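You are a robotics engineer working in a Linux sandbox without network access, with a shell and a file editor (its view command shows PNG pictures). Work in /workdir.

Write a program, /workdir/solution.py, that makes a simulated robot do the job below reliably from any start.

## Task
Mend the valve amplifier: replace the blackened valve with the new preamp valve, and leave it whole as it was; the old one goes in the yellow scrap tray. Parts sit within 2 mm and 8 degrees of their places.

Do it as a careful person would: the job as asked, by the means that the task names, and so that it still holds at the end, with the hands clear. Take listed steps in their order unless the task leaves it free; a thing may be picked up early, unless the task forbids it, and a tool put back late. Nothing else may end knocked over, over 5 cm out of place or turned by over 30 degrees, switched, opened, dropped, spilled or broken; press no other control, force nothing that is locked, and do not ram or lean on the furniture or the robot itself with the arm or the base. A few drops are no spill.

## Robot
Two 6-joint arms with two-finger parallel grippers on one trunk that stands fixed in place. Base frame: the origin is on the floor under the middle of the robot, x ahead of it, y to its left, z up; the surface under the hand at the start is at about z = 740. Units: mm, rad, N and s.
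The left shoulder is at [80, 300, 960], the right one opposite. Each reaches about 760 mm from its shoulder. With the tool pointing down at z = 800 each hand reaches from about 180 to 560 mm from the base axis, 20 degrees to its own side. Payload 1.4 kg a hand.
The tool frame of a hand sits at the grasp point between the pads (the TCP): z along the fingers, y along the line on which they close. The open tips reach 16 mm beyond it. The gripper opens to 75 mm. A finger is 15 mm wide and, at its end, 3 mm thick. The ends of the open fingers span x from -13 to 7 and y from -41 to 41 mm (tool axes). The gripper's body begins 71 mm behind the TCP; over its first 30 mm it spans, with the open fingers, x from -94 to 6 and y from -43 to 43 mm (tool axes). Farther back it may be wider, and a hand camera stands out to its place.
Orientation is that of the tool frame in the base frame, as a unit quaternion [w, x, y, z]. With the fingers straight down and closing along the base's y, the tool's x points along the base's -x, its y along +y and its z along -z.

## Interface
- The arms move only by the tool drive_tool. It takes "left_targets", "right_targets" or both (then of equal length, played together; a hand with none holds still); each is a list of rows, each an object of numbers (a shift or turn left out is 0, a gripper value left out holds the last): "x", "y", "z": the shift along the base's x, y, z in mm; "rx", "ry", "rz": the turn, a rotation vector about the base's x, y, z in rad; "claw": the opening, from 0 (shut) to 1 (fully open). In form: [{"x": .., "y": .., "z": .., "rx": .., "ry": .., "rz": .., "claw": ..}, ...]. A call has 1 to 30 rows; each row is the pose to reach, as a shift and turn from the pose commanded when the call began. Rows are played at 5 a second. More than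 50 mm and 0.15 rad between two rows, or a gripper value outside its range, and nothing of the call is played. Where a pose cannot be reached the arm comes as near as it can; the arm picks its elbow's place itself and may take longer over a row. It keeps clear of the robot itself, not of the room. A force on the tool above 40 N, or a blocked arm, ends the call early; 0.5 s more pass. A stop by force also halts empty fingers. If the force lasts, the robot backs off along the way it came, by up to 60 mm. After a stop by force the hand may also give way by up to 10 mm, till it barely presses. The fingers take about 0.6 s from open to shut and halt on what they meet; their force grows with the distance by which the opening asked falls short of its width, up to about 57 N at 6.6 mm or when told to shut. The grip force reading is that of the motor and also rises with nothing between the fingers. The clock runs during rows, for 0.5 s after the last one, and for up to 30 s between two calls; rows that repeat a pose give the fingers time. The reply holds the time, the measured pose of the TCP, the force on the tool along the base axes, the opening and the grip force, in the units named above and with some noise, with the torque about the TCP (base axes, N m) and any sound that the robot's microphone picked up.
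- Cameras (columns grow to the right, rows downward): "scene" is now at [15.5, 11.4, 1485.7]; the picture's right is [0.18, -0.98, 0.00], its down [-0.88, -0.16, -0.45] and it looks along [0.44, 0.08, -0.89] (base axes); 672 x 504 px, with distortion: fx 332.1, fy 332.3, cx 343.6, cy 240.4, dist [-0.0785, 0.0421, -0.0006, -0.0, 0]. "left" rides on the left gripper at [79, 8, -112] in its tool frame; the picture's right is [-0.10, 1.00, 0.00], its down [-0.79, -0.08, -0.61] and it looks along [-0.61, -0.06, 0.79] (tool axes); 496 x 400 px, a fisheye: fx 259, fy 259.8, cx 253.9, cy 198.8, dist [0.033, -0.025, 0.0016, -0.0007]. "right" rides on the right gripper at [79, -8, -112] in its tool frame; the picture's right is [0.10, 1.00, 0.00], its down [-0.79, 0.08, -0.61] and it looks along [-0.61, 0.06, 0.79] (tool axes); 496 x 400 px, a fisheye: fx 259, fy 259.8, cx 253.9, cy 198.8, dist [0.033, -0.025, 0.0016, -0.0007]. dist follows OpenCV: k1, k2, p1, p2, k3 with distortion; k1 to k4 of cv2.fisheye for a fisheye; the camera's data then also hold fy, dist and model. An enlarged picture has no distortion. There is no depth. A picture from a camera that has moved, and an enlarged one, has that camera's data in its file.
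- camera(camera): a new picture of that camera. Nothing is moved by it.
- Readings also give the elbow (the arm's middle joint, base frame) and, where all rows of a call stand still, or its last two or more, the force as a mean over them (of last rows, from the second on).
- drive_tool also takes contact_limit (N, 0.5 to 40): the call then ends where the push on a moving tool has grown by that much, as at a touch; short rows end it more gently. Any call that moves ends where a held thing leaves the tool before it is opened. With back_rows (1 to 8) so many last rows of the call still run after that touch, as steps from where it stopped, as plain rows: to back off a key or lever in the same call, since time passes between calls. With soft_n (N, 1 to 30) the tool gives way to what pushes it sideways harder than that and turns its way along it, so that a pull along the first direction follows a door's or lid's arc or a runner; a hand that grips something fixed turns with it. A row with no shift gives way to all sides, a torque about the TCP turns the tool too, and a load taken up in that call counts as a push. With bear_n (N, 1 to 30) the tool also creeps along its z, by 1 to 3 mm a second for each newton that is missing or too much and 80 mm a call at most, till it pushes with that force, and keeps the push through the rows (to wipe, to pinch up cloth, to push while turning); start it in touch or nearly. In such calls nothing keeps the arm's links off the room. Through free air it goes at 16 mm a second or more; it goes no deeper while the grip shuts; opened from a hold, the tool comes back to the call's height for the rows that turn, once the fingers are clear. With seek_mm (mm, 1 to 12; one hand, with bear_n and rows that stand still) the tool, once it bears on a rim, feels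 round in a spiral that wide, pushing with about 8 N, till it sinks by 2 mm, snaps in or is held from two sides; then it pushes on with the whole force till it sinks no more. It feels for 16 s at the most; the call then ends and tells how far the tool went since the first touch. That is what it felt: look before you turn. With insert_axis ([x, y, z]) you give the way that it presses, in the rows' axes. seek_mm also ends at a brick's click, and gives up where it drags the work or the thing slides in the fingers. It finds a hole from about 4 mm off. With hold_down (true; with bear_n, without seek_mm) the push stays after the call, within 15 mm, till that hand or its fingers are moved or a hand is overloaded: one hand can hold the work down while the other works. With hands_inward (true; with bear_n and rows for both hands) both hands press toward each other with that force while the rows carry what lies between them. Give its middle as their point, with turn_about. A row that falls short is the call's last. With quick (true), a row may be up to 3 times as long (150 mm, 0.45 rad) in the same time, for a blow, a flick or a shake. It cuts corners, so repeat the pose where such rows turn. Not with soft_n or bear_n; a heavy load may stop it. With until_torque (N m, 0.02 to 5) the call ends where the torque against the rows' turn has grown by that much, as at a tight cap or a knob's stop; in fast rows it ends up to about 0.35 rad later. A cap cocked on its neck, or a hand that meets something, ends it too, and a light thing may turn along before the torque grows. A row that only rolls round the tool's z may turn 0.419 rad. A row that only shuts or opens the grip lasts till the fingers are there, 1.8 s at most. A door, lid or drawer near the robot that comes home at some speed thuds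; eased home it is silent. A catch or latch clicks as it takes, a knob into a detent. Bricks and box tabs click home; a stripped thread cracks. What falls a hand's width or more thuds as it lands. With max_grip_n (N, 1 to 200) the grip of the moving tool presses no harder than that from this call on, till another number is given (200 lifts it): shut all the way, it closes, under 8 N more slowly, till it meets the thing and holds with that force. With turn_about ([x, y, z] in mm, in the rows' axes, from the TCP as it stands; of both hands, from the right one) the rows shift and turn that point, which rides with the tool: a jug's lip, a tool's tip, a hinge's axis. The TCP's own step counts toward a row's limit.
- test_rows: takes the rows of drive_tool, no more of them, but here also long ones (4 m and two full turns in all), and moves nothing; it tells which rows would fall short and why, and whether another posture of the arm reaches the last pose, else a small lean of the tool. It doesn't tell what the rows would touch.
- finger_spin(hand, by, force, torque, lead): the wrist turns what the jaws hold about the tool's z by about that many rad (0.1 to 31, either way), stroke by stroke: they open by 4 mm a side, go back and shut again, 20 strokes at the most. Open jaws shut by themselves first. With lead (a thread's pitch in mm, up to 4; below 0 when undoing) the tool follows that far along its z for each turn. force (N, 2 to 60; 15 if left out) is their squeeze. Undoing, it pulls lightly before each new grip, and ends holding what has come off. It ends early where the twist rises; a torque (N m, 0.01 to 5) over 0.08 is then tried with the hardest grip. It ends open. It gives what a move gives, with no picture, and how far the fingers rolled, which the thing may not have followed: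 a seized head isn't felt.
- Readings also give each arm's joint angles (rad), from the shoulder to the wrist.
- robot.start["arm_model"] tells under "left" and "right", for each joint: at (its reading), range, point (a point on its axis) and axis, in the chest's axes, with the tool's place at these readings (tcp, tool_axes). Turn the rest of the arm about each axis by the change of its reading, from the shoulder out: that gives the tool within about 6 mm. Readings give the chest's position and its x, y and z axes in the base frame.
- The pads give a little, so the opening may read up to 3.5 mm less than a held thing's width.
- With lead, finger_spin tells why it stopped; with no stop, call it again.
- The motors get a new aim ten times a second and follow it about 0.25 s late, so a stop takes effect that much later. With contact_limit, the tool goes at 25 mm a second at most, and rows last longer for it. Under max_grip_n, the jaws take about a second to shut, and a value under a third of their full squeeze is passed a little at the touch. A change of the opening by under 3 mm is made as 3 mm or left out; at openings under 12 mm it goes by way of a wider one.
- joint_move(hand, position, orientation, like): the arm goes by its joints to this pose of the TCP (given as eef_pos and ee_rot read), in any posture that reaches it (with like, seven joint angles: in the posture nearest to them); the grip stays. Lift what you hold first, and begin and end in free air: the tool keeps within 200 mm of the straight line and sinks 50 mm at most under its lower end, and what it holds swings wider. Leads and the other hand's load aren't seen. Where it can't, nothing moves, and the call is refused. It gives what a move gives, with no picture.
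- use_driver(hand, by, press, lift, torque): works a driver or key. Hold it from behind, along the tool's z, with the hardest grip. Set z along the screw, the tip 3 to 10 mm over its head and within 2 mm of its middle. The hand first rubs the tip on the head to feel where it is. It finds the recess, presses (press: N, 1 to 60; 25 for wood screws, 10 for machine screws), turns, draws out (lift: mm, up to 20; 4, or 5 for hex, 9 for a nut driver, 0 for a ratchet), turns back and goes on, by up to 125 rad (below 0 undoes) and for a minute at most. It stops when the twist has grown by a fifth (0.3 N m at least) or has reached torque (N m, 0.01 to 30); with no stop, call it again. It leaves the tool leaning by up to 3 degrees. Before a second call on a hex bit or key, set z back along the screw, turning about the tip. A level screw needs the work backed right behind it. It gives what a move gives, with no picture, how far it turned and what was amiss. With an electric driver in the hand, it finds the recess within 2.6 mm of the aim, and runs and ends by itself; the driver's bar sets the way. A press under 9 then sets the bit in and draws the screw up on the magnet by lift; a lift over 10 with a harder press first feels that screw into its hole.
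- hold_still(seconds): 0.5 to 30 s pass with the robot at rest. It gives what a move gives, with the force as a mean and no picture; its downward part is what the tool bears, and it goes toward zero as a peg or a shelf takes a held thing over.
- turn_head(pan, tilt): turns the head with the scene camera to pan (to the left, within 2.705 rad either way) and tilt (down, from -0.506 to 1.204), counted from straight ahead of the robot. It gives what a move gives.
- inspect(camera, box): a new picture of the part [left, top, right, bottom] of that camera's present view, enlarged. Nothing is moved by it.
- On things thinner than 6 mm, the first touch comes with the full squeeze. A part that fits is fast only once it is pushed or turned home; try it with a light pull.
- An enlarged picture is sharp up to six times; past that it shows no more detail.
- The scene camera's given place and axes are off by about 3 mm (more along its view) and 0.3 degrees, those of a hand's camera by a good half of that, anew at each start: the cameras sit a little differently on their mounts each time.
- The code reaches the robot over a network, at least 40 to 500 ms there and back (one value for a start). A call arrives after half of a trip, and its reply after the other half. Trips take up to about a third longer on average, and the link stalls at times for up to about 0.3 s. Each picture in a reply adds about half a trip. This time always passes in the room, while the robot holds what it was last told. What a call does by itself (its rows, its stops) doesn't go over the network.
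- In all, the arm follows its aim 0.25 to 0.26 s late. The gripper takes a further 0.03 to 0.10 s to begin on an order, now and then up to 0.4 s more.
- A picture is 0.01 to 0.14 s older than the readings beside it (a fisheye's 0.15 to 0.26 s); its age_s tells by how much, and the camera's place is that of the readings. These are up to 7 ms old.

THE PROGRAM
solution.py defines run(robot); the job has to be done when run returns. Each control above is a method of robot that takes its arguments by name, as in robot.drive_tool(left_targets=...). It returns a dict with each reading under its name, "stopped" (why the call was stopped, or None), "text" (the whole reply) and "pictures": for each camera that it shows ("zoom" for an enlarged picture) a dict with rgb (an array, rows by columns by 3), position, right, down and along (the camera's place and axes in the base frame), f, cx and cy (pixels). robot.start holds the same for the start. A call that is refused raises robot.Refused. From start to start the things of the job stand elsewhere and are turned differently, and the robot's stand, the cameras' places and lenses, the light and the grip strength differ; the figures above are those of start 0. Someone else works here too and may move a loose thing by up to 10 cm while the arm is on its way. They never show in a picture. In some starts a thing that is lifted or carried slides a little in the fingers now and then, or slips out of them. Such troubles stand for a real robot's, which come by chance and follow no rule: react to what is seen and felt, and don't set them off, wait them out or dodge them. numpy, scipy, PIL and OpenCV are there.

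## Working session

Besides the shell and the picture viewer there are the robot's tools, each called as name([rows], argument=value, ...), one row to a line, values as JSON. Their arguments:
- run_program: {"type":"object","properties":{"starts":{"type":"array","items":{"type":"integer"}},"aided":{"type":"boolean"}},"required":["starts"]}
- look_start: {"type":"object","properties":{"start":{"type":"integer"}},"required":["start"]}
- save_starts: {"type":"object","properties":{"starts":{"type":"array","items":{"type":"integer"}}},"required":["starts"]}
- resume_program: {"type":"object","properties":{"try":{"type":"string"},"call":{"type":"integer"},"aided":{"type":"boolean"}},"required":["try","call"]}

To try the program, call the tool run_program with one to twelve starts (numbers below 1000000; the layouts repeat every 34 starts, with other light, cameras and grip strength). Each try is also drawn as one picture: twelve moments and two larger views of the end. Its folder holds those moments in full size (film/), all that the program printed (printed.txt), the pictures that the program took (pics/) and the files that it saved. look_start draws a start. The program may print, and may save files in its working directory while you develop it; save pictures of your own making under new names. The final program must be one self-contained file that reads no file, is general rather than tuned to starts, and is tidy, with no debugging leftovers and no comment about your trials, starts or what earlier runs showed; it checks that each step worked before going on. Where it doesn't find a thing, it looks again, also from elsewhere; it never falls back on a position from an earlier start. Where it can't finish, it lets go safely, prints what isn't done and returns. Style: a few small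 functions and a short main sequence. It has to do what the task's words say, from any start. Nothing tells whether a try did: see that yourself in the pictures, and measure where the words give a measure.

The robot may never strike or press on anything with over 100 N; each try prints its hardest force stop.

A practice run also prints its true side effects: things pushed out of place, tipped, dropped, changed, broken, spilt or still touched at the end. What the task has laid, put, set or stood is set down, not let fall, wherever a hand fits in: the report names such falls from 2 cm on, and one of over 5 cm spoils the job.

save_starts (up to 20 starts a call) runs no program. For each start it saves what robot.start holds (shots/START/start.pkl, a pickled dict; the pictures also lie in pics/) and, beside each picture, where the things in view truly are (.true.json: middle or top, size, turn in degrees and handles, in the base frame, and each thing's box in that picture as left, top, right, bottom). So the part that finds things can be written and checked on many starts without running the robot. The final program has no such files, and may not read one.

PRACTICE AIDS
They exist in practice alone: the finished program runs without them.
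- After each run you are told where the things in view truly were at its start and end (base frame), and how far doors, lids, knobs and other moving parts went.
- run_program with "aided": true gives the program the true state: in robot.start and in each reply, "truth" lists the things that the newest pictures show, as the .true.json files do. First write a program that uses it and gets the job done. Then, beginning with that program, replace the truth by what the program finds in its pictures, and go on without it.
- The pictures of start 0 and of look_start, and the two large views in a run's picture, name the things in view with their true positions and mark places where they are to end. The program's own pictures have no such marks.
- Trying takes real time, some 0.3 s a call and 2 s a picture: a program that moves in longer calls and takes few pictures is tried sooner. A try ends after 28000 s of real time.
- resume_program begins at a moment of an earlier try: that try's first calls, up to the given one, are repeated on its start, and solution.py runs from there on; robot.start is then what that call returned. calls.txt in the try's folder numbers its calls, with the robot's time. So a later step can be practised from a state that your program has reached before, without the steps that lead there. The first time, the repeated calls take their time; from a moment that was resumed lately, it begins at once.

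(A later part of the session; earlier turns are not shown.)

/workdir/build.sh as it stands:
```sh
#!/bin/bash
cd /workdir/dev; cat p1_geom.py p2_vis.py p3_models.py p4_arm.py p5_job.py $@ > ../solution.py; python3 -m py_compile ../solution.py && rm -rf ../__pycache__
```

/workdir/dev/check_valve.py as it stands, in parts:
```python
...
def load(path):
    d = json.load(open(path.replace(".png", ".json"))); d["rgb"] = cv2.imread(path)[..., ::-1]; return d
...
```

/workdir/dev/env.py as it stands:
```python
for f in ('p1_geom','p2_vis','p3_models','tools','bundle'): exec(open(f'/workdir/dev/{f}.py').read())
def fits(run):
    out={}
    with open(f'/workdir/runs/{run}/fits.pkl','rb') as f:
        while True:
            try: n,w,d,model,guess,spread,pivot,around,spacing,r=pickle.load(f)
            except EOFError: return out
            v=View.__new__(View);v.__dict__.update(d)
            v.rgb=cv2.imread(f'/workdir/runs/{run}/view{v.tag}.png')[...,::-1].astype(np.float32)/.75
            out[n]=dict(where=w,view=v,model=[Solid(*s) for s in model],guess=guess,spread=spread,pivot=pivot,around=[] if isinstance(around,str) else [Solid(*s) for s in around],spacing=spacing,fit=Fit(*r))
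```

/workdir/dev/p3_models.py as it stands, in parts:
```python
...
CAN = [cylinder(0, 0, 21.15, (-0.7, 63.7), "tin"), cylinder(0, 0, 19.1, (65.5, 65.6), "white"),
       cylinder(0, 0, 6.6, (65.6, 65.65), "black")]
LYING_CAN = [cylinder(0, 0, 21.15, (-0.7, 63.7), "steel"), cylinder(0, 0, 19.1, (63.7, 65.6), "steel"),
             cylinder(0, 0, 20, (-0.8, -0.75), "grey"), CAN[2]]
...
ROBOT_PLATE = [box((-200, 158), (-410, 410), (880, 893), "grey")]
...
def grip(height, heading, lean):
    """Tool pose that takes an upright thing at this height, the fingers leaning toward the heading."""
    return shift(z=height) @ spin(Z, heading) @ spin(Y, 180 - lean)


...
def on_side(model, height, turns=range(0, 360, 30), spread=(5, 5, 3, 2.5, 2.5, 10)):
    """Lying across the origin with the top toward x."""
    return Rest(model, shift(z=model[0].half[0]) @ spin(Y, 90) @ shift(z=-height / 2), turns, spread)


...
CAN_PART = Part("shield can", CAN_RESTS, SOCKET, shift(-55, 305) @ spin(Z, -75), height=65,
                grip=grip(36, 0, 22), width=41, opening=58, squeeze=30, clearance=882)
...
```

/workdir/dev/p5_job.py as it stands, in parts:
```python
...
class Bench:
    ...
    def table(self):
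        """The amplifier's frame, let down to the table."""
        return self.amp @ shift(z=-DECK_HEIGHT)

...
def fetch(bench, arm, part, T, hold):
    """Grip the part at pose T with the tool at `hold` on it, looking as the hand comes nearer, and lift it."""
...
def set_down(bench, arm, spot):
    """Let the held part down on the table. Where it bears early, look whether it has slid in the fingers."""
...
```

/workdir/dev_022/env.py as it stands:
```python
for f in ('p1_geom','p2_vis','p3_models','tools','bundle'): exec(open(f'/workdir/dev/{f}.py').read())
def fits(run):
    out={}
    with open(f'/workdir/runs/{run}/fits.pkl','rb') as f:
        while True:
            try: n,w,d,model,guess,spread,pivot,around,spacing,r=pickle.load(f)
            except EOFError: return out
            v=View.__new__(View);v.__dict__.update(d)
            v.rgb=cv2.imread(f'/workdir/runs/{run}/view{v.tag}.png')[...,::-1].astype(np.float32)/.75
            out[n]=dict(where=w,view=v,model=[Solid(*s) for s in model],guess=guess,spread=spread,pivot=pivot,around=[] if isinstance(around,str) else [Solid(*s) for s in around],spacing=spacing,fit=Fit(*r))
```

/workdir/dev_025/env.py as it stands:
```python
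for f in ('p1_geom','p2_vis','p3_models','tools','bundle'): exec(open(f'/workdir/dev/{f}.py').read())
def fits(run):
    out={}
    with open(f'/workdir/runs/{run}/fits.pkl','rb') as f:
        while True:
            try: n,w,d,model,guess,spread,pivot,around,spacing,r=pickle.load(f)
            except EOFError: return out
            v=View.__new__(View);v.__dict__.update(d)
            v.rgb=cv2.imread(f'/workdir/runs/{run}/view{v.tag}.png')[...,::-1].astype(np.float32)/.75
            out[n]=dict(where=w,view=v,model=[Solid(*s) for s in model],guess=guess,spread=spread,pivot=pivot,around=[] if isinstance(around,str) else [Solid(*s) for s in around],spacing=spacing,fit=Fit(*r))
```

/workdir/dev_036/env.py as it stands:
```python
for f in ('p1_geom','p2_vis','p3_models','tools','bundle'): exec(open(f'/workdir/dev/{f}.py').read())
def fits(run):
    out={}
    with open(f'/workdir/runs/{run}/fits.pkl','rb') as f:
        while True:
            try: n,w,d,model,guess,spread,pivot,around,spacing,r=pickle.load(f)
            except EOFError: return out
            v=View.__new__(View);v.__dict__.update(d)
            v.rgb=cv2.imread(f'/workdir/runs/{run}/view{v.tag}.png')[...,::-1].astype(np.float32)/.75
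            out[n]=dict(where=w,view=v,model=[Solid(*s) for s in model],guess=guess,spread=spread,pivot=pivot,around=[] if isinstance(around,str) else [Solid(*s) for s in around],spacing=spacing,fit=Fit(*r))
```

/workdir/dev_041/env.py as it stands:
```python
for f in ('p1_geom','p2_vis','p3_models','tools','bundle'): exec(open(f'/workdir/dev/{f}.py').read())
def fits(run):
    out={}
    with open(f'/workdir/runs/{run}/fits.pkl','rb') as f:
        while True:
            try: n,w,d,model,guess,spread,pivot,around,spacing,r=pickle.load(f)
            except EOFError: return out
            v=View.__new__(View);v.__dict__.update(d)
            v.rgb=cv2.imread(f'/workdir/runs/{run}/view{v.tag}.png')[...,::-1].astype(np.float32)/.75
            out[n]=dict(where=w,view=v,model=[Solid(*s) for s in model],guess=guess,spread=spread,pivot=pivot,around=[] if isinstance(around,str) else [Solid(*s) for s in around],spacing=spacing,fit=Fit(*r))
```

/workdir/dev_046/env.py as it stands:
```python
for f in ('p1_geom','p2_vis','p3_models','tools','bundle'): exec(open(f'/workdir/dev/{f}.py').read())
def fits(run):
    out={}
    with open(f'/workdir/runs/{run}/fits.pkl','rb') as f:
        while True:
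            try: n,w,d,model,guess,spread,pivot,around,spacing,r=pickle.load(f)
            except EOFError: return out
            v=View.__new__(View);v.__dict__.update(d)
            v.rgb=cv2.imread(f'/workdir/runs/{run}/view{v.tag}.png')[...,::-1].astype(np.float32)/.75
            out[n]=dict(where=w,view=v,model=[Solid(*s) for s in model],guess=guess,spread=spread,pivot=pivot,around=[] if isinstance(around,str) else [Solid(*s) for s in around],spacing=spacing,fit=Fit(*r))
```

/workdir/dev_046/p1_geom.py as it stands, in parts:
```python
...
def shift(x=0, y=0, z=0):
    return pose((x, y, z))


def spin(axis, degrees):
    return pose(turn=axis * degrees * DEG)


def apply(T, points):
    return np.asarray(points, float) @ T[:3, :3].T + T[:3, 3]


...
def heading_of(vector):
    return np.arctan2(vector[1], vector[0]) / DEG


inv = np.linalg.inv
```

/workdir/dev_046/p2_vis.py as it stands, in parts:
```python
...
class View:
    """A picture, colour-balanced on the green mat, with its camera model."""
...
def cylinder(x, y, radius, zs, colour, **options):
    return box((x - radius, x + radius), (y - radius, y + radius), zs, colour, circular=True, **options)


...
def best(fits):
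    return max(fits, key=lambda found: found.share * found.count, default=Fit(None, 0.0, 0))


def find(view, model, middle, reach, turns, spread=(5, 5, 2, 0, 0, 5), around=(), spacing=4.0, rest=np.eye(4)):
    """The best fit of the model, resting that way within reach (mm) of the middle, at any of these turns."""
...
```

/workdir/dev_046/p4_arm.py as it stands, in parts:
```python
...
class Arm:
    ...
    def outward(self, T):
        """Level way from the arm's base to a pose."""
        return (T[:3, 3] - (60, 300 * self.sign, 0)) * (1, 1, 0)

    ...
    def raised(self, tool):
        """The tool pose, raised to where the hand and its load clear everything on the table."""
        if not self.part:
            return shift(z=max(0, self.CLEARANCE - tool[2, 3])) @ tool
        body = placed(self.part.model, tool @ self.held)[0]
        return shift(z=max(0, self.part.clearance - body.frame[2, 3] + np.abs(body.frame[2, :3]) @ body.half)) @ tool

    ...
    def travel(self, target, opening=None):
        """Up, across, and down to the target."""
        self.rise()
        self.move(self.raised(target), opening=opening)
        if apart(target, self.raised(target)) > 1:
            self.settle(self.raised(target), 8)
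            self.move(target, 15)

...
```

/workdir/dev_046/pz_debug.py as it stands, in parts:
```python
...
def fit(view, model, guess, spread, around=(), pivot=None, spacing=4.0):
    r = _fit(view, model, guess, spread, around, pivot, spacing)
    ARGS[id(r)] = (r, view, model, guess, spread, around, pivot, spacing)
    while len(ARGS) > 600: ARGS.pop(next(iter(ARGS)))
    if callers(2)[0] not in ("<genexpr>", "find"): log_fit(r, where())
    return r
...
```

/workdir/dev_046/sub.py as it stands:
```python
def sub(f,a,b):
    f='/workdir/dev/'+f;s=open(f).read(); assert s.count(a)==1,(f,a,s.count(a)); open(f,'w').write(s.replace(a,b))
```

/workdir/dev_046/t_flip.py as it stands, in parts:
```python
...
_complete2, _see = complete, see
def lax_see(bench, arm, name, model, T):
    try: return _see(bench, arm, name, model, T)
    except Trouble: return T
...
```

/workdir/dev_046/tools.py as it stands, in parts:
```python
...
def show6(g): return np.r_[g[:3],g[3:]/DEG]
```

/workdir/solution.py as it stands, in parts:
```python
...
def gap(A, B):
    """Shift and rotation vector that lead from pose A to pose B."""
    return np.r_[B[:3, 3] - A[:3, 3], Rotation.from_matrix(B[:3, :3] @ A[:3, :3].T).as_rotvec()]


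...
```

View /workdir/dev/a.png

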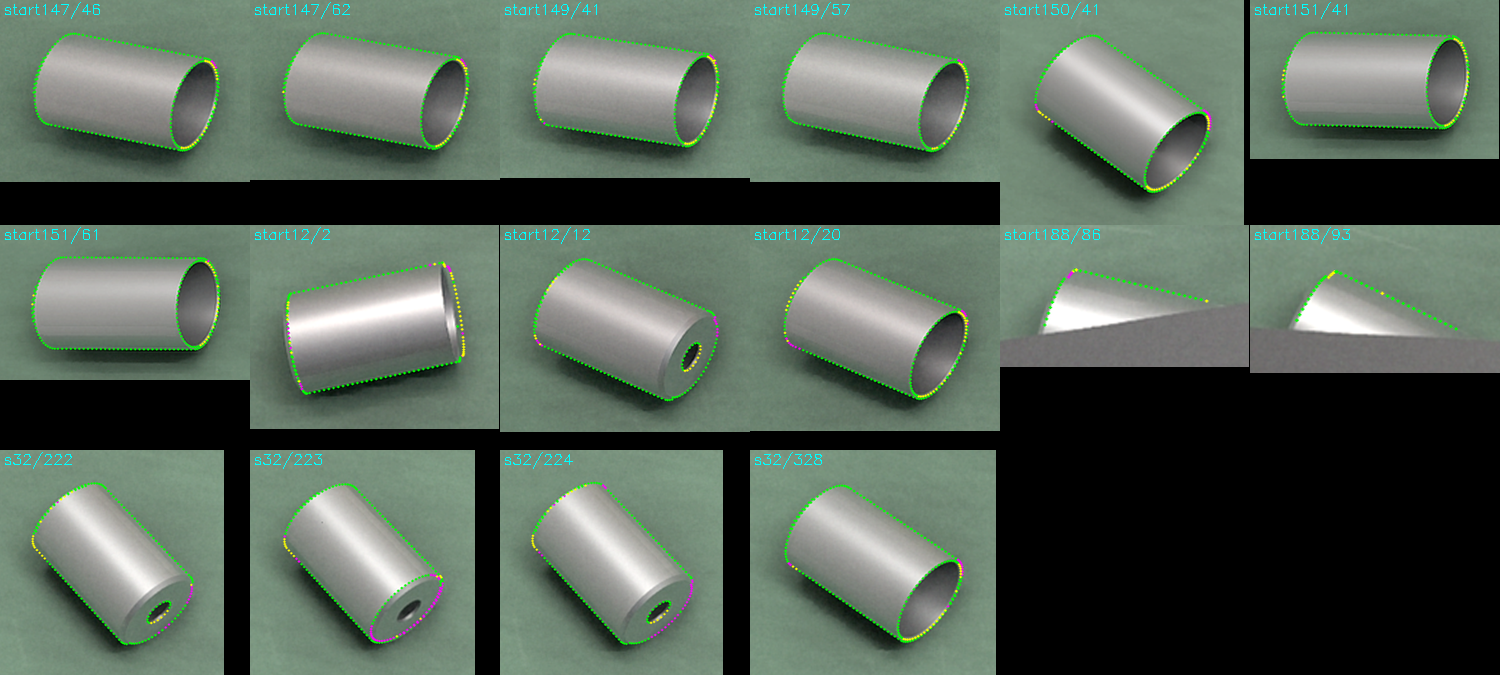

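```bash
cd /workdir && cat > dev/canway2.py <<'E'
exec(open('/workdir/dev/env.py').read())
from multiprocessing import Pool
cases = []
for a, d, T in pickle.load(open("/workdir/dev/canway.pkl", "rb")):
    v = View.__new__(View); v.__dict__.update(d)
    if a in ("s32/223", "start12/2"): T = T @ shift(z=65) @ spin(Y, 180)
    cases.append((a, v, T))
body, hole, opn = LYING_CAN[0], CAN[2], LYING_CAN[2]
V = {"now": LYING_CAN,
     "mat19": [body, cylinder(0, 0, 19.1, (65.5, 65.6), "mat"), opn, hole],
     "tin19": [body, cylinder(0, 0, 19.1, (65.5, 65.6), "tin"), opn, hole],
     "tin21": [body, cylinder(0, 0, 21.15, (64.5, 64.6), "tin"), opn, cylinder(0, 0, 6.6, (65.6, 65.65), "black")],
     "tin21b": [body, cylinder(0, 0, 21.2, (63.7, 63.8), "tin"), opn, hole]}
def one(c):
    name, v, T = c; out = f"{name:12s}"
    mid = apply(T, (0, 0, 32.5)); h = heading_of(T[:3, 2])
    for k, m in V.items():
        r = on_side(m, 65); res = []
        for flip in (0, 180):
            f = best(find(v, m, shift(mid[0], mid[1], mid[2] - 21), 15, [h + flip + e], r.spread, ROBOT_PLATE, 2, r.pose) for e in (-15, 15))
            res.append(f)
        out += f" | {k} {res[0].share:.2f} {res[0].share * res[0].count:4.0f} vs {res[1].share:.2f} {res[1].share * res[1].count:4.0f}"
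    return out
with Pool(8) as p: print("\n".join(p.map(one, cases)))
E
OMP_NUM_THREADS=1 python3 dev/canway2.py
```

```text
start147/46  | now 0.85  155 vs 0.72  102 | mat19 0.84  143 vs 0.68   95 | tin19 0.84  143 vs 0.68   96 | tin21 0.84  143 vs 0.57   71 | tin21b 0.84  143 vs 0.63   94
start147/62  | now 0.84  153 vs 0.69   96 | mat19 0.83  143 vs 0.62   84 | tin19 0.83  143 vs 0.63   86 | tin21 0.83  143 vs 0.60   76 | tin21b 0.83  143 vs 0.65   97
start149/41  | now 0.83  149 vs 0.68   93 | mat19 0.83  143 vs 0.60   77 | tin19 0.83  143 vs 0.61   84 | tin21 0.83  143 vs 0.61   78 | tin21b 0.83  143 vs 0.67  101
start149/57  | now 0.84  154 vs 0.60   78 | mat19 0.85  151 vs 0.55   69 | tin19 0.85  151 vs 0.55   70 | tin21 0.85  151 vs 0.55   68 | tin21b 0.85  151 vs 0.65   99
start150/41  | now 0.77  134 vs 0.60   71 | mat19 0.77  127 vs 0.57   72 | tin19 0.77  127 vs 0.59   74 | tin21 0.77  127 vs 0.56   64 | tin21b 0.77  127 vs 0.61   83
start151/41  | now 0.89  169 vs 0.64   88 | mat19 0.91  168 vs 0.60   81 | tin19 0.91  168 vs 0.60   83 | tin21 0.91  168 vs 0.60   77 | tin21b 0.91  168 vs 0.68  106
start151/61  | now 0.94  185 vs 0.64   87 | mat19 0.94  175 vs 0.61   83 | tin19 0.94  175 vs 0.62   85 | tin21 0.94  175 vs 0.57   72 | tin21b 0.94  175 vs 0.66  102
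start12/2    | now 0.47   48 vs 0.63   77 | mat19 0.69   80 vs 0.50   57 | tin19 0.69   80 vs 0.50   57 | tin21 0.69   80 vs 0.59   78 | tin21b 0.69   80 vs 0.58   73
start12/12   | now 0.72  104 vs 0.54   72 | mat19 0.78  119 vs 0.48   59 | tin19 0.77  116 vs 0.48   59 | tin21 0.62   77 vs 0.48   59 | tin21b 0.56   80 vs 0.48   59
start12/20   | now 0.82  150 vs 0.66   85 | mat19 0.82  142 vs 0.58   74 | tin19 0.82  142 vs 0.58   74 | tin21 0.82  142 vs 0.57   68 | tin21b 0.82  142 vs 0.64   92
start188/86  | now 0.71   25 vs 0.45   11 | mat19 0.46   11 vs 0.45   11 | tin19 0.76   23 vs 0.45   11 | tin21 0.46   11 vs 0.45   11 | tin21b 0.46   11 vs 0.45   11
start188/93  | now 0.71   21 vs 0.51   14 | mat19 0.54   15 vs 0.51   14 | tin19 0.92   30 vs 0.51   14 | tin21 0.54   15 vs 0.51   14 | tin21b 0.54   15 vs 0.51   14
s32/222      | now 0.70   96 vs 0.55   72 | mat19 0.75  108 vs 0.50   61 | tin19 0.76  111 vs 0.50   61 | tin21 0.73   97 vs 0.50   61 | tin21b 0.62   89 vs 0.50   61
s32/223      | now 0.59   75 vs 0.59   81 | mat19 0.73  103 vs 0.49   60 | tin19 0.75  106 vs 0.49   60 | tin21 0.69   85 vs 0.49   60 | tin21b 0.60   72 vs 0.49   60
s32/224      | now 0.55   67 vs 0.39   43 | mat19 0.72  101 vs 0.38   40 | tin19 0.72   99 vs 0.38   40 | tin21 0.64   75 vs 0.38   40 | tin21b 0.58   79 vs 0.38   40
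s32/328      | now 0.81  141 vs 0.65   83 | mat19 0.80  131 vs 0.59   74 | tin19 0.80  131 vs 0.62   80 | tin21 0.80  131 vs 0.62   76 | tin21b 0.80  131 vs 0.64   91
```

```bash
cd /workdir && cat > dev/canway3.py <<'E'
exec(open('/workdir/dev/env.py').read())
from multiprocessing import Pool
NEW = [LYING_CAN[0], cylinder(0, 0, 19.1, (65.5, 65.6), "tin"), LYING_CAN[2], CAN[2]]
def hand(run):
    out = []
    for n, f in fits(run).items():
        m = f["model"]
        if "see<fetch" in f["where"] and "anchor" not in f["where"] and len(m) == 4 and abs(m[0].half[0] - 21.15) < .01:
            a, b = (fit(f["view"], k, f["guess"], f["spread"], f["around"], f["pivot"], f["spacing"]) for k in (LYING_CAN, NEW))
            out.append(f"{run} {n} old {a.share:.2f} {a.count} new {b.share:.2f} {b.count} diff {show6(gap(a.pose, b.pose))}")
    return out
def upright(run):
    out = []
    for n, f in fits(run).items():
        m = f["model"]
        if "look_for" in f["where"] and len(m) == 3 and abs(m[0].half[0] - 21.15) < .01 and f["fit"].share > .55:
            r = on_side(NEW, 65); T = f["fit"].pose
            b = find(f["view"], NEW, shift(T[0, 3], T[1, 3], T[2, 3] - (65 if T[2, 2] < 0 else 0)), 45, r.turns, r.spread, f["around"], 2, r.pose)
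            out.append(f"{run} {n} standing {f['fit'].share * f['fit'].count:.0f} vs lying {b.share * b.count:.0f} ({b.share:.2f})"); break
    return out
with Pool(8) as p:
    print("\n".join(sum(p.map(hand, ["039_start147", "039_start149", "039_start150", "039_start151"]), [])))
    print("\n".join(sum(p.map(upright, sorted(os.path.basename(d) for d in glob.glob("/workdir/runs/04[78]_*")) + ["039_start150"]), [])))
E
OMP_NUM_THREADS=1 python3 dev/canway3.py
cd /workdir && python3 - <<'E'
exec(open('dev/sub.py').read())
sub('p3_models.py', 'cylinder(0, 0, 19.1, (63.7, 65.6), "steel"),', 'cylinder(0, 0, 19.1, (65.5, 65.6), "tin"),')
E
./build.sh pz_debug.py; grep -n -A1 "^LYING_CAN" solution.py
```

```text
039_start147 50 old 0.88 121 new 0.88 121 diff [0. 0. 0. 0. 0. 0.]
039_start147 54 old 0.87 125 new 0.87 125 diff [0. 0. 0. 0. 0. 0.]
039_start147 64 old 0.72 84 new 0.75 82 diff [-0.08  0.76  2.3  -0.19  0.   -0.3 ]
039_start147 66 old 0.73 84 new 0.73 80 diff [ 0.06  0.19  0.91 -0.44  0.05  0.07]
039_start149 45 old 0.74 108 new 0.74 108 diff [0. 0. 0. 0. 0. 0.]
039_start149 49 old 0.75 108 new 0.75 108 diff [0. 0. 0. 0. 0. 0.]
039_start149 59 old 0.74 83 new 0.65 71 diff [ 0.79  0.21  1.22 -0.18  0.02  1.05]
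039_start149 63 old 0.81 85 new 0.75 78 diff [ 0.23  0.44  2.63 -1.11  0.18  0.29]
039_start150 43 old 0.77 84 new 0.55 67 diff [ 0.09  0.22  0.59  0.09 -0.05 -0.11]
039_start150 45 old 0.76 84 new 0.78 81 diff [ 0.06  0.64  2.03 -0.55  0.21 -0.16]
039_start151 45 old 0.98 131 new 0.98 131 diff [0. 0. 0. 0. 0. 0.]
039_start151 49 old 0.85 123 new 0.85 123 diff [0. 0. 0. 0. 0. 0.]
039_start151 65 old 0.70 83 new 0.73 74 diff [-0.21  0.55  3.91 -1.39 -0.06 -0.3 ]
039_start151 69 old 0.77 82 new 0.78 78 diff [-0.33  0.32  3.48 -2.36 -0.09 -0.3 ]
047_start218 29 standing 49 vs lying 18 (0.30)
047_start219 29 standing 57 vs lying 15 (0.25)
047_start220 31 standing 56 vs lying 18 (0.30)
047_start221 29 standing 58 vs lying 18 (0.31)
047_start222 31 standing 59 vs lying 6 (0.17)
047_start223 29 standing 57 vs lying 13 (0.23)
047_start238 31 standing 81 vs lying 11 (0.23)
047_start239 29 standing 53 vs lying 12 (0.25)
047_start240 41 standing 75 vs lying 18 (0.31)
047_start241 29 standing 63 vs lying 16 (0.28)
047_start242 29 standing 48 vs lying 18 (0.25)
047_start243 31 standing 53 vs lying 16 (0.26)
048_start244 29 standing 84 vs lying 7 (0.16)
048_start245 29 standing 55 vs lying 7 (0.18)
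048_start246 47 standing 55 vs lying 22 (0.35)
048_start247 31 standing 68 vs lying 17 (0.30)
048_start248 57 standing 57 vs lying 16 (0.28)
048_start249 31 standing 49 vs lying 23 (0.32)
048_start250 29 standing 66 vs lying 8 (0.17)
048_start251 29 standing 64 vs lying 13 (0.26)
048_start252 27 standing 56 vs lying 16 (0.28)
048_start253 29 standing 53 vs lying 22 (0.32)
048_start254 31 standing 54 vs lying 15 (0.25)
048_start255 29 standing 58 vs lying 17 (0.30)
039_start150 28 standing 141 vs lying 7 (0.18)
342:LYING_CAN = [cylinder(0, 0, 21.15, (-0.7, 63.7), "steel"), cylinder(0, 0, 19.1, (65.5, 65.6), "tin"),
343-             cylinder(0, 0, 20, (-0.8, -0.75), "grey"), CAN[2]]
```

run_program(starts=[32], aided=true)

```text
start 32: the program ran to its end; ended at 423 s after 274 calls; force stops 0; side effects: none; picture: runs/052_start32/film.png
truly, at the start (base frame, mm): valve cage middle [377.0, 30.0, 861.0], turned -90.0 degrees; preamp valve middle [423.0, 282.0, 784.0], turned -70.0 degrees; power valve middle [377.0, 30.0, 833.0], turned -90.0 degrees; rectifier valve middle [377.0, -40.0, 829.0], turned -90.0 degrees; shield can middle [377.0, 100.0, 835.0], turned -90.0 degrees; yellow scrap tray top [457.0, -270.0, 744.0], turned -126.0 degrees; valve stand middle [423.0, 282.0, 752.0], turned -70.0 degrees; yellow scrap tray middle [457.0, -270.0, 755.0], turned -126.0 degrees; valve amplifier middle [400.0, 30.0, 800.0], turned -90.0 degrees; leaflet middle [618.0, 62.0, 873.0], turned -90.0 degrees
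truly, at the end (base frame, mm): valve cage middle [377.0, 29.0, 861.0], turned -90.0 degrees; power valve middle [377.0, 30.0, 833.0], turned -90.0 degrees; rectifier valve middle [377.0, -40.0, 829.0], turned -90.0 degrees; shield can middle [377.0, 100.0, 835.0], turned -90.0 degrees; blackened valve middle [461.0, -268.0, 760.0], turned -82.0 degrees; yellow scrap tray top [457.0, -270.0, 744.0], turned -126.0 degrees; valve stand middle [424.0, 283.0, 752.0], turned -70.0 degrees; yellow scrap tray middle [457.0, -270.0, 755.0], turned -126.0 degrees
```

```bash
cd /workdir && python3 - <<'E'
s = open('dev/canway2.py').read()
a = s.index('V = {'); b = s.index('def one')
s = s[:a] + '''face = cylinder(0, 0, 19.1, (65.5, 65.6), "tin")
V = {"tin19": [body, face, opn, hole],
     "both": [body, cylinder(0, 0, 19.1, (63.7, 65.4), "steel"), face, opn, hole],
     "long": [cylinder(0, 0, 21.15, (-0.7, 64.7), "steel"), face, opn, hole]}
''' + s[b:]
open('dev/canway2.py', 'w').write(s)
E
OMP_NUM_THREADS=1 python3 dev/canway2.py
cat > dev/canway4.py <<'E'
exec(open('/workdir/dev/env.py').read())
from multiprocessing import Pool
body, face, opn, hole = LYING_CAN
V = {"old": [body, cylinder(0, 0, 19.1, (63.7, 65.6), "steel"), opn, hole], "tin19": LYING_CAN,
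     "both": [body, cylinder(0, 0, 19.1, (63.7, 65.4), "steel"), face, opn, hole],
     "long": [cylinder(0, 0, 21.15, (-0.7, 64.7), "steel"), face, opn, hole]}
def hand(run):
    out = []
    for n, f in fits(run).items():
        m = f["model"]
        if "see<fetch" in f["where"] and "anchor" not in f["where"] and len(m) == 4 and abs(m[0].half[0] - 21.15) < .01:
            r = {k: fit(f["view"], m, f["guess"], f["spread"], f["around"], f["pivot"], f["spacing"]) for k, m in V.items()}
            out.append(f"{run} {n} " + " | ".join(f"{k} {a.share:.2f} {a.count} {show6(gap(r['old'].pose, a.pose))[:3]}" for k, a in r.items()))
    return out
with Pool(8) as p:
    print("\n".join(sum(p.map(hand, ["039_start147", "039_start149", "039_start150", "039_start151"]), [])))
E
OMP_NUM_THREADS=1 python3 dev/canway4.py; cat dev/t_flip.py dev/t_topple.py
```

```text
start147/46  | tin19 0.84  143 vs 0.68   96 | both 0.85  155 vs 0.75  125 | long 0.83  141 vs 0.70  103
start147/62  | tin19 0.83  143 vs 0.63   86 | both 0.84  153 vs 0.70  112 | long 0.82  143 vs 0.63   89
start149/41  | tin19 0.83  143 vs 0.61   84 | both 0.82  146 vs 0.73  121 | long 0.75  123 vs 0.61   86
start149/57  | tin19 0.85  151 vs 0.55   70 | both 0.84  152 vs 0.63   96 | long 0.79  135 vs 0.56   76
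start150/41  | tin19 0.77  127 vs 0.59   74 | both 0.78  133 vs 0.68  102 | long 0.75  116 vs 0.60   77
start151/41  | tin19 0.91  168 vs 0.60   83 | both 0.90  171 vs 0.68  108 | long 0.74  125 vs 0.62   88
start151/61  | tin19 0.94  175 vs 0.62   85 | both 0.93  182 vs 0.70  112 | long 0.76  129 vs 0.63   91
start12/2    | tin19 0.69   80 vs 0.50   57 | both 0.48   49 vs 0.51   60 | long 0.66   73 vs 0.58   74
start12/12   | tin19 0.77  116 vs 0.48   59 | both 0.72  119 vs 0.52   70 | long 0.75  112 vs 0.53   68
start12/20   | tin19 0.82  142 vs 0.58   74 | both 0.83  151 vs 0.71  112 | long 0.77  127 vs 0.62   85
start188/86  | tin19 0.76   23 vs 0.45   11 | both 0.68   23 vs 0.45   11 | long 0.91   36 vs 0.45   11
start188/93  | tin19 0.92   30 vs 0.51   14 | both 0.66   22 vs 0.51   14 | long 0.51   13 vs 0.51   14
s32/222      | tin19 0.76  111 vs 0.50   61 | both 0.71  114 vs 0.56   75 | long 0.73  105 vs 0.58   76
s32/223      | tin19 0.75  106 vs 0.49   60 | both 0.65   98 vs 0.59   81 | long 0.72  101 vs 0.55   71
s32/224      | tin19 0.72   99 vs 0.38   40 | both 0.60   87 vs 0.43   50 | long 0.71   99 vs 0.40   42
s32/328      | tin19 0.80  131 vs 0.62   80 | both 0.81  141 vs 0.68  101 | long 0.75  118 vs 0.63   84
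039_start147 50 old 0.88 121 [0. 0. 0.] | tin19 0.88 121 [0. 0. 0.] | both 0.88 121 [0. 0. 0.] | long 0.85 119 [ 0.    0.03 -0.02]
039_start147 54 old 0.87 125 [0. 0. 0.] | tin19 0.87 125 [0. 0. 0.] | both 0.87 125 [0. 0. 0.] | long 0.88 126 [-0.02 -0.04  0.03]
039_start147 64 old 0.72 84 [0. 0. 0.] | tin19 0.75 82 [-0.08  0.76  2.3 ] | both 0.73 84 [0.   0.12 0.36] | long 0.77 83 [-0.14  0.3   1.11]
039_start147 66 old 0.73 84 [0. 0. 0.] | tin19 0.73 80 [0.06 0.19 0.91] | both 0.70 80 [0.02 0.04 0.08] | long 0.77 81 [ 0.07 -0.31 -0.64]
039_start149 45 old 0.74 108 [0. 0. 0.] | tin19 0.74 108 [0. 0. 0.] | both 0.74 108 [0. 0. 0.] | long 0.74 108 [-0.    0.06 -0.04]
039_start149 49 old 0.75 108 [0. 0. 0.] | tin19 0.75 108 [0. 0. 0.] | both 0.75 108 [0. 0. 0.] | long 0.75 110 [-0.03 -0.09  0.03]
039_start149 59 old 0.74 83 [0. 0. 0.] | tin19 0.65 71 [0.79 0.21 1.22] | both 0.79 85 [0.19 0.1  0.35] | long 0.77 81 [ 0.23 -0.09  0.05]
039_start149 63 old 0.81 85 [0. 0. 0.] | tin19 0.75 78 [0.23 0.44 2.63] | both 0.78 81 [-0.03  0.05  0.29] | long 0.76 78 [ 0.2  -0.08  0.81]
039_start150 43 old 0.77 84 [0. 0. 0.] | tin19 0.55 67 [0.09 0.22 0.59] | both 0.71 78 [-0.01  0.17  0.47] | long 0.71 75 [0.04 0.13 0.55]
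039_start150 45 old 0.76 84 [0. 0. 0.] | tin19 0.78 81 [0.06 0.64 2.03] | both 0.74 81 [0.   0.07 0.28] | long 0.82 84 [0.05 0.12 0.7 ]
039_start151 45 old 0.98 131 [0. 0. 0.] | tin19 0.98 131 [0. 0. 0.] | both 0.98 131 [0. 0. 0.] | long 0.98 131 [ 0.02 -0.1   0.04]
039_start151 49 old 0.85 123 [0. 0. 0.] | tin19 0.85 123 [0. 0. 0.] | both 0.85 123 [0. 0. 0.] | long 0.85 123 [-0.01 -0.06  0.04]
039_start151 65 old 0.70 83 [0. 0. 0.] | tin19 0.73 74 [-0.21  0.55  3.91] | both 0.73 83 [0.03 0.16 0.44] | long 0.75 79 [-0.02  0.    1.43]
039_start151 69 old 0.77 82 [0. 0. 0.] | tin19 0.78 78 [-0.33  0.32  3.48] | both 0.73 78 [-0.05  0.02  0.48] | long 0.81 81 [-0.11 -0.16  1.47]

# ---- practice only: stand the can on its head as a fall did, to rehearse the recovery
JOB = [JOB[0], JOB[1], JOB[4]]
_complete2, _see = complete, see
def lax_see(bench, arm, name, model, T):
    try: return _see(bench, arm, name, model, T)
    except Trouble: return T
def stage(bench):
    arm = bench.left
    rng = np.random.default_rng(int(bench.robot.start["pictures"]["scene"]["rgb"][::7, ::7].astype(int).sum()))
    spot = righting_spot(bench)
    _survey(bench); T = locate(bench, CAN_PART)
    T = shift(*T[:3, 3]) @ spin(Z, heading_of(arm.outward(T)) + 60)
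    fetch(bench, arm, CAN_PART, T, grip(38, 0, 48))
    L = spot @ CAN_PART.on_its_side
    arm.travel(shift(z=60) @ L @ inv(arm.held)); set_down(bench, arm, L)
    _survey(bench); T = locate(bench, CAN_PART)
    fetch(bench, arm, CAN_PART, T, shift(x=-6) @ grip(30, 0, 138))
    x, y = rng.uniform(270, bench.table[0, 3] - 95), bench.table[1, 3] + rng.uniform(170, 340)
    U = shift(x, y, bench.table[2, 3]) @ spin(Z, 80) @ shift(z=65.6) @ spin(Y, 180)
    arm.travel(shift(z=60) @ U @ inv(arm.held)); set_down(bench, arm, U)
    bench.places[CAN_PART] = shift(*rng.uniform(-25, 25, 2)) @ U
    arm.dropped = True
def complete(bench, part, deliver, is_done):
    global see
    if STEP[0] == 1:
        see = lax_see
        try: stage(bench)
        except Trouble as t: print("STAGING FAILED", t); return False
        see = _see
    return _complete2(bench, part, deliver, is_done)
_run3 = run
def run(robot):
    try: _run3(robot)
    except Exception:
        import traceback; traceback.print_exc(file=sys.stdout); print(' ' * 3000)

# ---- practice only: topple the cage as a fall did, to rehearse the recovery
JOB = [JOB[0][:3] + (lambda bench, part, T: part not in bench.fitted,), JOB[5]]
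CAGE_PART.aside = shift(-109, -170)
_let_go = let_go
def let_go(arm):
    if STEP[0] == 0:
        ease_off(arm)
        edge, start = apply(arm.load, (-35.5, 0, 0)), arm.tool
        arm.part = None
        for turn in (14, 28, 42):
            arm.move(moved(start, np.r_[0, 0, 2, 0, -turn * DEG, 0], edge), 8)
        arm.set_opening(60)
        arm.move(arm.tool @ shift(z=-50), 10)
        arm.dropped = False
        return
    _let_go(arm)
```

```bash
cd /workdir && python3 - <<'E'
exec(open('dev/sub.py').read())
sub('p3_models.py', 'LYING_CAN = [cylinder(0, 0, 21.15, (-0.7, 63.7), "steel")', 'LYING_CAN = [cylinder(0, 0, 21.15, (-0.7, 64.3), "steel")')
s = open('dev/t_flip.py').read()
s = s.replace("def lax_see(bench, arm, name, model, T):\n    try: return _see(bench, arm, name, model, T)", "def lax_see(bench, arm, name, model, T, least=0.55):\n    try: return _see(bench, arm, name, model, T, least)")
open('dev/t_flip.py', 'w').write(s)
a = s.index("    fetch(bench, arm, CAN_PART, T, shift(x=-6) @ grip(30, 0, 138))"); b = s.index("    arm.dropped = True")
s = s[:a] + '''    x, y = rng.uniform(265, bench.table[0, 3] - 85), bench.table[1, 3] + rng.uniform(200, 380)
    out = heading_of(arm.outward(shift(x, y)))
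    back = rng.uniform() < 0.7
    hold = shift(x=-6) @ grip(39, 0, 90) @ spin(Z, 180 * back)
    fetch(bench, arm, CAN_PART, T, hold)
    U = shift(x, y, bench.table[2, 3]) @ spin(Z, out + 180 * back + rng.uniform(-80, 80)) @ CAN_PART.on_its_side
    arm.travel(arm.raised(shift(*U[:3, 3]) @ grip(0, out, 0)))
    arm.travel(shift(z=60) @ U @ inv(arm.held)); set_down(bench, arm, U)
    bench.places[CAN_PART] = shift(*rng.uniform(-25, 25, 2)) @ U
    print("STAGED heading", heading_of(U[:3, 2]))
''' + s[b:]
open('dev/t_lie.py', 'w').write(s.replace("stand the can on its head as a fall did", "lay the can down at any heading"))
s = open('dev/canway2.py').read(); a = s.index('V = {'); b = s.index('def one')
open('dev/canway2.py', 'w').write(s[:a] + 'V = {"now": LYING_CAN}\n' + s[b:])
E
OMP_NUM_THREADS=1 python3 dev/canway2.py; ./build.sh pz_debug.py t_lie.py
```

```text
start147/46  | now 0.83  144 vs 0.68   97
start147/62  | now 0.81  139 vs 0.62   85
start149/41  | now 0.80  135 vs 0.61   86
start149/57  | now 0.80  137 vs 0.56   75
start150/41  | now 0.77  121 vs 0.59   74
start151/41  | now 0.79  138 vs 0.60   84
start151/61  | now 0.83  147 vs 0.62   89
start12/2    | now 0.69   79 vs 0.52   59
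start12/12   | now 0.75  113 vs 0.54   69
start12/20   | now 0.79  133 vs 0.58   76
start188/86  | now 0.46   11 vs 0.45   11
start188/93  | now 0.47   12 vs 0.46   12
s32/222      | now 0.75  109 vs 0.59   78
s32/223      | now 0.73  104 vs 0.55   71
s32/224      | now 0.71   99 vs 0.40   43
s32/328      | now 0.75  118 vs 0.62   81
```

run_program(starts=[272,273,274,275,276,277,278,279], aided=true)

```text
start 272: the program ran to its end; ended at 539 s after 326 calls; force stops 0; side effects: none; picture: runs/053_start272/film.png
truly, at the start (base frame, mm): valve cage middle [427.0, 30.0, 861.0], turned -90.0 degrees; preamp valve middle [483.0, 269.0, 784.0], turned -90.0 degrees; power valve middle [427.0, 30.0, 833.0], turned -90.0 degrees; rectifier valve middle [427.0, -40.0, 829.0], turned -90.0 degrees; shield can middle [427.0, 100.0, 835.0], turned -90.0 degrees; yellow scrap tray top [492.0, -245.0, 744.0], turned -86.0 degrees; valve stand middle [483.0, 269.0, 752.0], turned -90.0 degrees; yellow scrap tray middle [492.0, -245.0, 755.0], turned -86.0 degrees; valve amplifier middle [450.0, 30.0, 800.0], turned -90.0 degrees; leaflet middle [729.0, 22.0, 873.0], turned -74.0 degrees
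truly, at the end (base frame, mm): valve cage middle [292.0, -138.0, 799.0], turned -90.0 degrees; preamp valve middle [483.0, 269.0, 784.0], turned -90.0 degrees; power valve middle [427.0, 30.0, 833.0], turned -90.0 degrees; rectifier valve middle [427.0, -40.0, 829.0], turned -90.0 degrees; shield can middle [427.0, 100.0, 835.0], turned -90.0 degrees; blackened valve middle [427.0, 100.0, 824.0], turned -90.0 degrees; yellow scrap tray top [492.0, -245.0, 744.0], turned -86.0 degrees; valve stand middle [483.0, 269.0, 752.0], turned -90.0 degrees; yellow scrap tray middle [492.0, -245.0, 755.0], turned -86.0 degrees

start 273: the program ran to its end; ended at 474 s after 309 calls; force stops 0; side effects: none; picture: runs/053_start273/film.png
truly, at the start (base frame, mm): valve cage middle [377.0, 80.0, 861.0], turned -90.0 degrees; preamp valve middle [430.0, 327.0, 784.0], turned -87.0 degrees; power valve middle [377.0, 80.0, 833.0], turned -90.0 degrees; rectifier valve middle [377.0, 10.0, 829.0], turned -90.0 degrees; shield can middle [377.0, 150.0, 835.0], turned -90.0 degrees; yellow scrap tray top [440.0, -190.0, 744.0], turned -90.0 degrees; valve stand middle [430.0, 327.0, 752.0], turned -87.0 degrees; yellow scrap tray middle [440.0, -190.0, 755.0], turned -90.0 degrees; valve amplifier middle [400.0, 80.0, 800.0], turned -90.0 degrees; leaflet middle [679.0, -17.0, 873.0], turned -109.0 degrees
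truly, at the end (base frame, mm): valve cage middle [246.0, -90.0, 799.0], turned -90.0 degrees; preamp valve middle [430.0, 327.0, 784.0], turned -87.0 degrees; power valve middle [377.0, 80.0, 833.0], turned -90.0 degrees; rectifier valve middle [377.0, 10.0, 829.0], turned -90.0 degrees; shield can middle [377.0, 150.0, 835.0], turned -69.0 degrees; blackened valve middle [377.0, 150.0, 824.0], turned -90.0 degrees; yellow scrap tray top [440.0, -190.0, 744.0], turned -90.0 degrees; valve stand middle [430.0, 327.0, 752.0], turned -87.0 degrees; yellow scrap tray middle [440.0, -190.0, 755.0], turned -90.0 degrees; valve amplifier middle [400.0, 80.0, 800.0], turned -90.0 degrees

start 274: the program ran to its end; ended at 501 s after 314 calls; force stops 0; side effects: none; picture: runs/053_start274/film.png
truly, at the start (base frame, mm): valve cage middle [477.0, 30.0, 861.0], turned -90.0 degrees; preamp valve middle [528.0, 276.0, 784.0], turned -94.0 degrees; power valve middle [477.0, 30.0, 833.0], turned -90.0 degrees; rectifier valve middle [477.0, -40.0, 829.0], turned -90.0 degrees; shield can middle [477.0, 100.0, 835.0], turned -90.0 degrees; yellow scrap tray top [561.0, -259.0, 744.0], turned -61.0 degrees; valve stand middle [528.0, 276.0, 752.0], turned -94.0 degrees; yellow scrap tray middle [561.0, -259.0, 755.0], turned -61.0 degrees; valve amplifier middle [500.0, 30.0, 800.0], turned -90.0 degrees; leaflet middle [782.0, 59.0, 873.0], turned -86.0 degrees
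truly, at the end (base frame, mm): valve cage middle [345.0, -138.0, 799.0], turned -90.0 degrees; preamp valve middle [528.0, 276.0, 784.0], turned -94.0 degrees; power valve middle [477.0, 30.0, 833.0], turned -90.0 degrees; rectifier valve middle [477.0, -40.0, 829.0], turned -90.0 degrees; shield can middle [477.0, 100.0, 835.0], turned -84.0 degrees; blackened valve middle [477.0, 100.0, 824.0], turned -90.0 degrees; yellow scrap tray top [561.0, -259.0, 744.0], turned -61.0 degrees; valve stand middle [528.0, 276.0, 752.0], turned -94.0 degrees; yellow scrap tray middle [561.0, -259.0, 755.0], turned -61.0 degrees

start 275: the program ran to its end; ended at 503 s after 311 calls; force stops 0; side effects: none; picture: runs/053_start275/film.png
truly, at the start (base frame, mm): valve cage middle [377.0, 30.0, 861.0], turned -90.0 degrees; preamp valve middle [430.0, 260.0, 784.0], turned -90.0 degrees; power valve middle [377.0, 30.0, 833.0], turned -90.0 degrees; rectifier valve middle [377.0, -40.0, 829.0], turned -90.0 degrees; shield can middle [377.0, 100.0, 835.0], turned -90.0 degrees; yellow scrap tray top [446.0, -227.0, 744.0], turned -105.0 degrees; valve stand middle [430.0, 260.0, 752.0], turned -90.0 degrees; yellow scrap tray middle [446.0, -227.0, 755.0], turned -105.0 degrees; valve amplifier middle [400.0, 30.0, 800.0], turned -90.0 degrees; leaflet middle [679.0, 27.0, 873.0], turned -104.0 degrees
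truly, at the end (base frame, mm): valve cage middle [245.0, -143.0, 799.0], turned -90.0 degrees; preamp valve middle [430.0, 260.0, 784.0], turned -90.0 degrees; power valve middle [377.0, 30.0, 833.0], turned -90.0 degrees; rectifier valve middle [377.0, -40.0, 829.0], turned -90.0 degrees; shield can middle [377.0, 100.0, 835.0], turned -85.0 degrees; blackened valve middle [377.0, 100.0, 824.0], turned -90.0 degrees; yellow scrap tray top [446.0, -227.0, 744.0], turned -105.0 degrees; valve stand middle [430.0, 260.0, 752.0], turned -90.0 degrees; yellow scrap tray middle [446.0, -227.0, 755.0], turned -105.0 degrees

start 276: the program ran to its end; ended at 507 s after 307 calls; force stops 0; side effects: none; picture: runs/053_start276/film.png
truly, at the start (base frame, mm): valve cage middle [477.0, 80.0, 861.0], turned -90.0 degrees; preamp valve middle [529.0, 319.0, 784.0], turned -86.0 degrees; power valve middle [477.0, 80.0, 833.0], turned -90.0 degrees; rectifier valve middle [477.0, 10.0, 829.0], turned -90.0 degrees; shield can middle [477.0, 150.0, 835.0], turned -90.0 degrees; yellow scrap tray top [540.0, -190.0, 744.0], turned -90.0 degrees; valve stand middle [529.0, 319.0, 752.0], turned -86.0 degrees; yellow scrap tray middle [540.0, -190.0, 755.0], turned -90.0 degrees; valve amplifier middle [500.0, 80.0, 800.0], turned -90.0 degrees; leaflet middle [759.0, -25.0, 873.0], turned -76.0 degrees
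truly, at the end (base frame, mm): valve cage middle [345.0, -91.0, 799.0], turned -90.0 degrees; preamp valve middle [529.0, 319.0, 784.0], turned -86.0 degrees; power valve middle [477.0, 80.0, 833.0], turned -90.0 degrees; rectifier valve middle [477.0, 10.0, 829.0], turned -90.0 degrees; shield can middle [477.0, 150.0, 835.0], turned -77.0 degrees; blackened valve middle [477.0, 150.0, 824.0], turned -90.0 degrees; yellow scrap tray top [540.0, -190.0, 744.0], turned -90.0 degrees; valve stand middle [529.0, 319.0, 752.0], turned -86.0 degrees; yellow scrap tray middle [540.0, -190.0, 755.0], turned -90.0 degrees

start 277: the program ran to its end; ended at 529 s after 336 calls; force stops 0; side effects: none; picture: runs/053_start277/film.png
truly, at the start (base frame, mm): valve cage middle [427.0, 80.0, 861.0], turned -90.0 degrees; preamp valve middle [477.0, 309.0, 784.0], turned -57.0 degrees; power valve middle [427.0, 80.0, 833.0], turned -90.0 degrees; rectifier valve middle [427.0, 10.0, 829.0], turned -90.0 degrees; shield can middle [427.0, 150.0, 835.0], turned -90.0 degrees; yellow scrap tray top [487.0, -216.0, 744.0], turned -80.0 degrees; valve stand middle [477.0, 309.0, 752.0], turned -57.0 degrees; yellow scrap tray middle [487.0, -216.0, 755.0], turned -80.0 degrees; valve amplifier middle [450.0, 80.0, 800.0], turned -90.0 degrees; leaflet middle [706.0, 43.0, 873.0], turned -79.0 degrees
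truly, at the end (base frame, mm): valve cage middle [296.0, -93.0, 799.0], turned -90.0 degrees; preamp valve middle [477.0, 309.0, 784.0], turned -57.0 degrees; power valve middle [427.0, 80.0, 833.0], turned -90.0 degrees; rectifier valve middle [427.0, 10.0, 829.0], turned -90.0 degrees; shield can middle [427.0, 150.0, 835.0], turned -72.0 degrees; blackened valve middle [427.0, 150.0, 824.0], turned -90.0 degrees; yellow scrap tray top [487.0, -216.0, 744.0], turned -80.0 degrees; valve stand middle [477.0, 309.0, 752.0], turned -57.0 degrees; yellow scrap tray middle [487.0, -216.0, 755.0], turned -80.0 degrees

start 278: the program ran to its end; ended at 626 s after 348 calls; force stops 0; side effects: none; picture: runs/053_start278/film.png
truly, at the start (base frame, mm): valve cage middle [377.0, -20.0, 861.0], turned -90.0 degrees; preamp valve middle [423.0, 214.0, 784.0], turned -85.0 degrees; power valve middle [377.0, -20.0, 833.0], turned -90.0 degrees; rectifier valve middle [377.0, -90.0, 829.0], turned -90.0 degrees; shield can middle [377.0, 50.0, 835.0], turned -90.0 degrees; yellow scrap tray top [440.0, -287.0, 744.0], turned -97.0 degrees; yellow scrap tray middle [440.0, -287.0, 755.0], turned -97.0 degrees; valve stand middle [423.0, 214.0, 752.0], turned -85.0 degrees; valve amplifier middle [400.0, -20.0, 800.0], turned -90.0 degrees; leaflet middle [648.0, -113.0, 873.0], turned -98.0 degrees
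truly, at the end (base frame, mm): valve cage middle [245.0, -195.0, 799.0], turned -90.0 degrees; preamp valve middle [423.0, 214.0, 784.0], turned -85.0 degrees; power valve middle [377.0, -20.0, 833.0], turned -90.0 degrees; rectifier valve middle [377.0, -90.0, 829.0], turned -90.0 degrees; shield can middle [377.0, 50.0, 835.0], turned 88.0 degrees; blackened valve middle [377.0, 50.0, 824.0], turned -90.0 degrees; yellow scrap tray top [440.0, -287.0, 744.0], turned -97.0 degrees; yellow scrap tray middle [440.0, -287.0, 755.0], turned -97.0 degrees; valve stand middle [423.0, 214.0, 752.0], turned -85.0 degrees

start 279: the program ran to its end; ended at 486 s after 315 calls; force stops 0; side effects: none; picture: runs/053_start279/film.png
truly, at the start (base frame, mm): valve cage middle [427.0, 80.0, 861.0], turned -90.0 degrees; preamp valve middle [480.0, 310.0, 784.0], turned -90.0 degrees; power valve middle [427.0, 80.0, 833.0], turned -90.0 degrees; rectifier valve middle [427.0, 10.0, 829.0], turned -90.0 degrees; shield can middle [427.0, 150.0, 835.0], turned -90.0 degrees; yellow scrap tray top [511.0, -185.0, 744.0], turned -92.0 degrees; valve stand middle [480.0, 310.0, 752.0], turned -90.0 degrees; yellow scrap tray middle [511.0, -185.0, 755.0], turned -92.0 degrees; valve amplifier middle [450.0, 80.0, 800.0], turned -90.0 degrees; leaflet middle [717.0, 93.0, 873.0], turned -96.0 degrees
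truly, at the end (base frame, mm): valve cage middle [297.0, -93.0, 799.0], turned -90.0 degrees; preamp valve middle [480.0, 310.0, 784.0], turned -90.0 degrees; power valve middle [427.0, 80.0, 833.0], turned -90.0 degrees; rectifier valve middle [427.0, 10.0, 829.0], turned -90.0 degrees; shield can middle [427.0, 150.0, 835.0], turned -68.0 degrees; blackened valve middle [427.0, 150.0, 824.0], turned -90.0 degrees; yellow scrap tray top [511.0, -185.0, 744.0], turned -92.0 degrees; valve stand middle [480.0, 310.0, 752.0], turned -90.0 degrees; yellow scrap tray middle [511.0, -185.0, 755.0], turned -92.0 degrees
```

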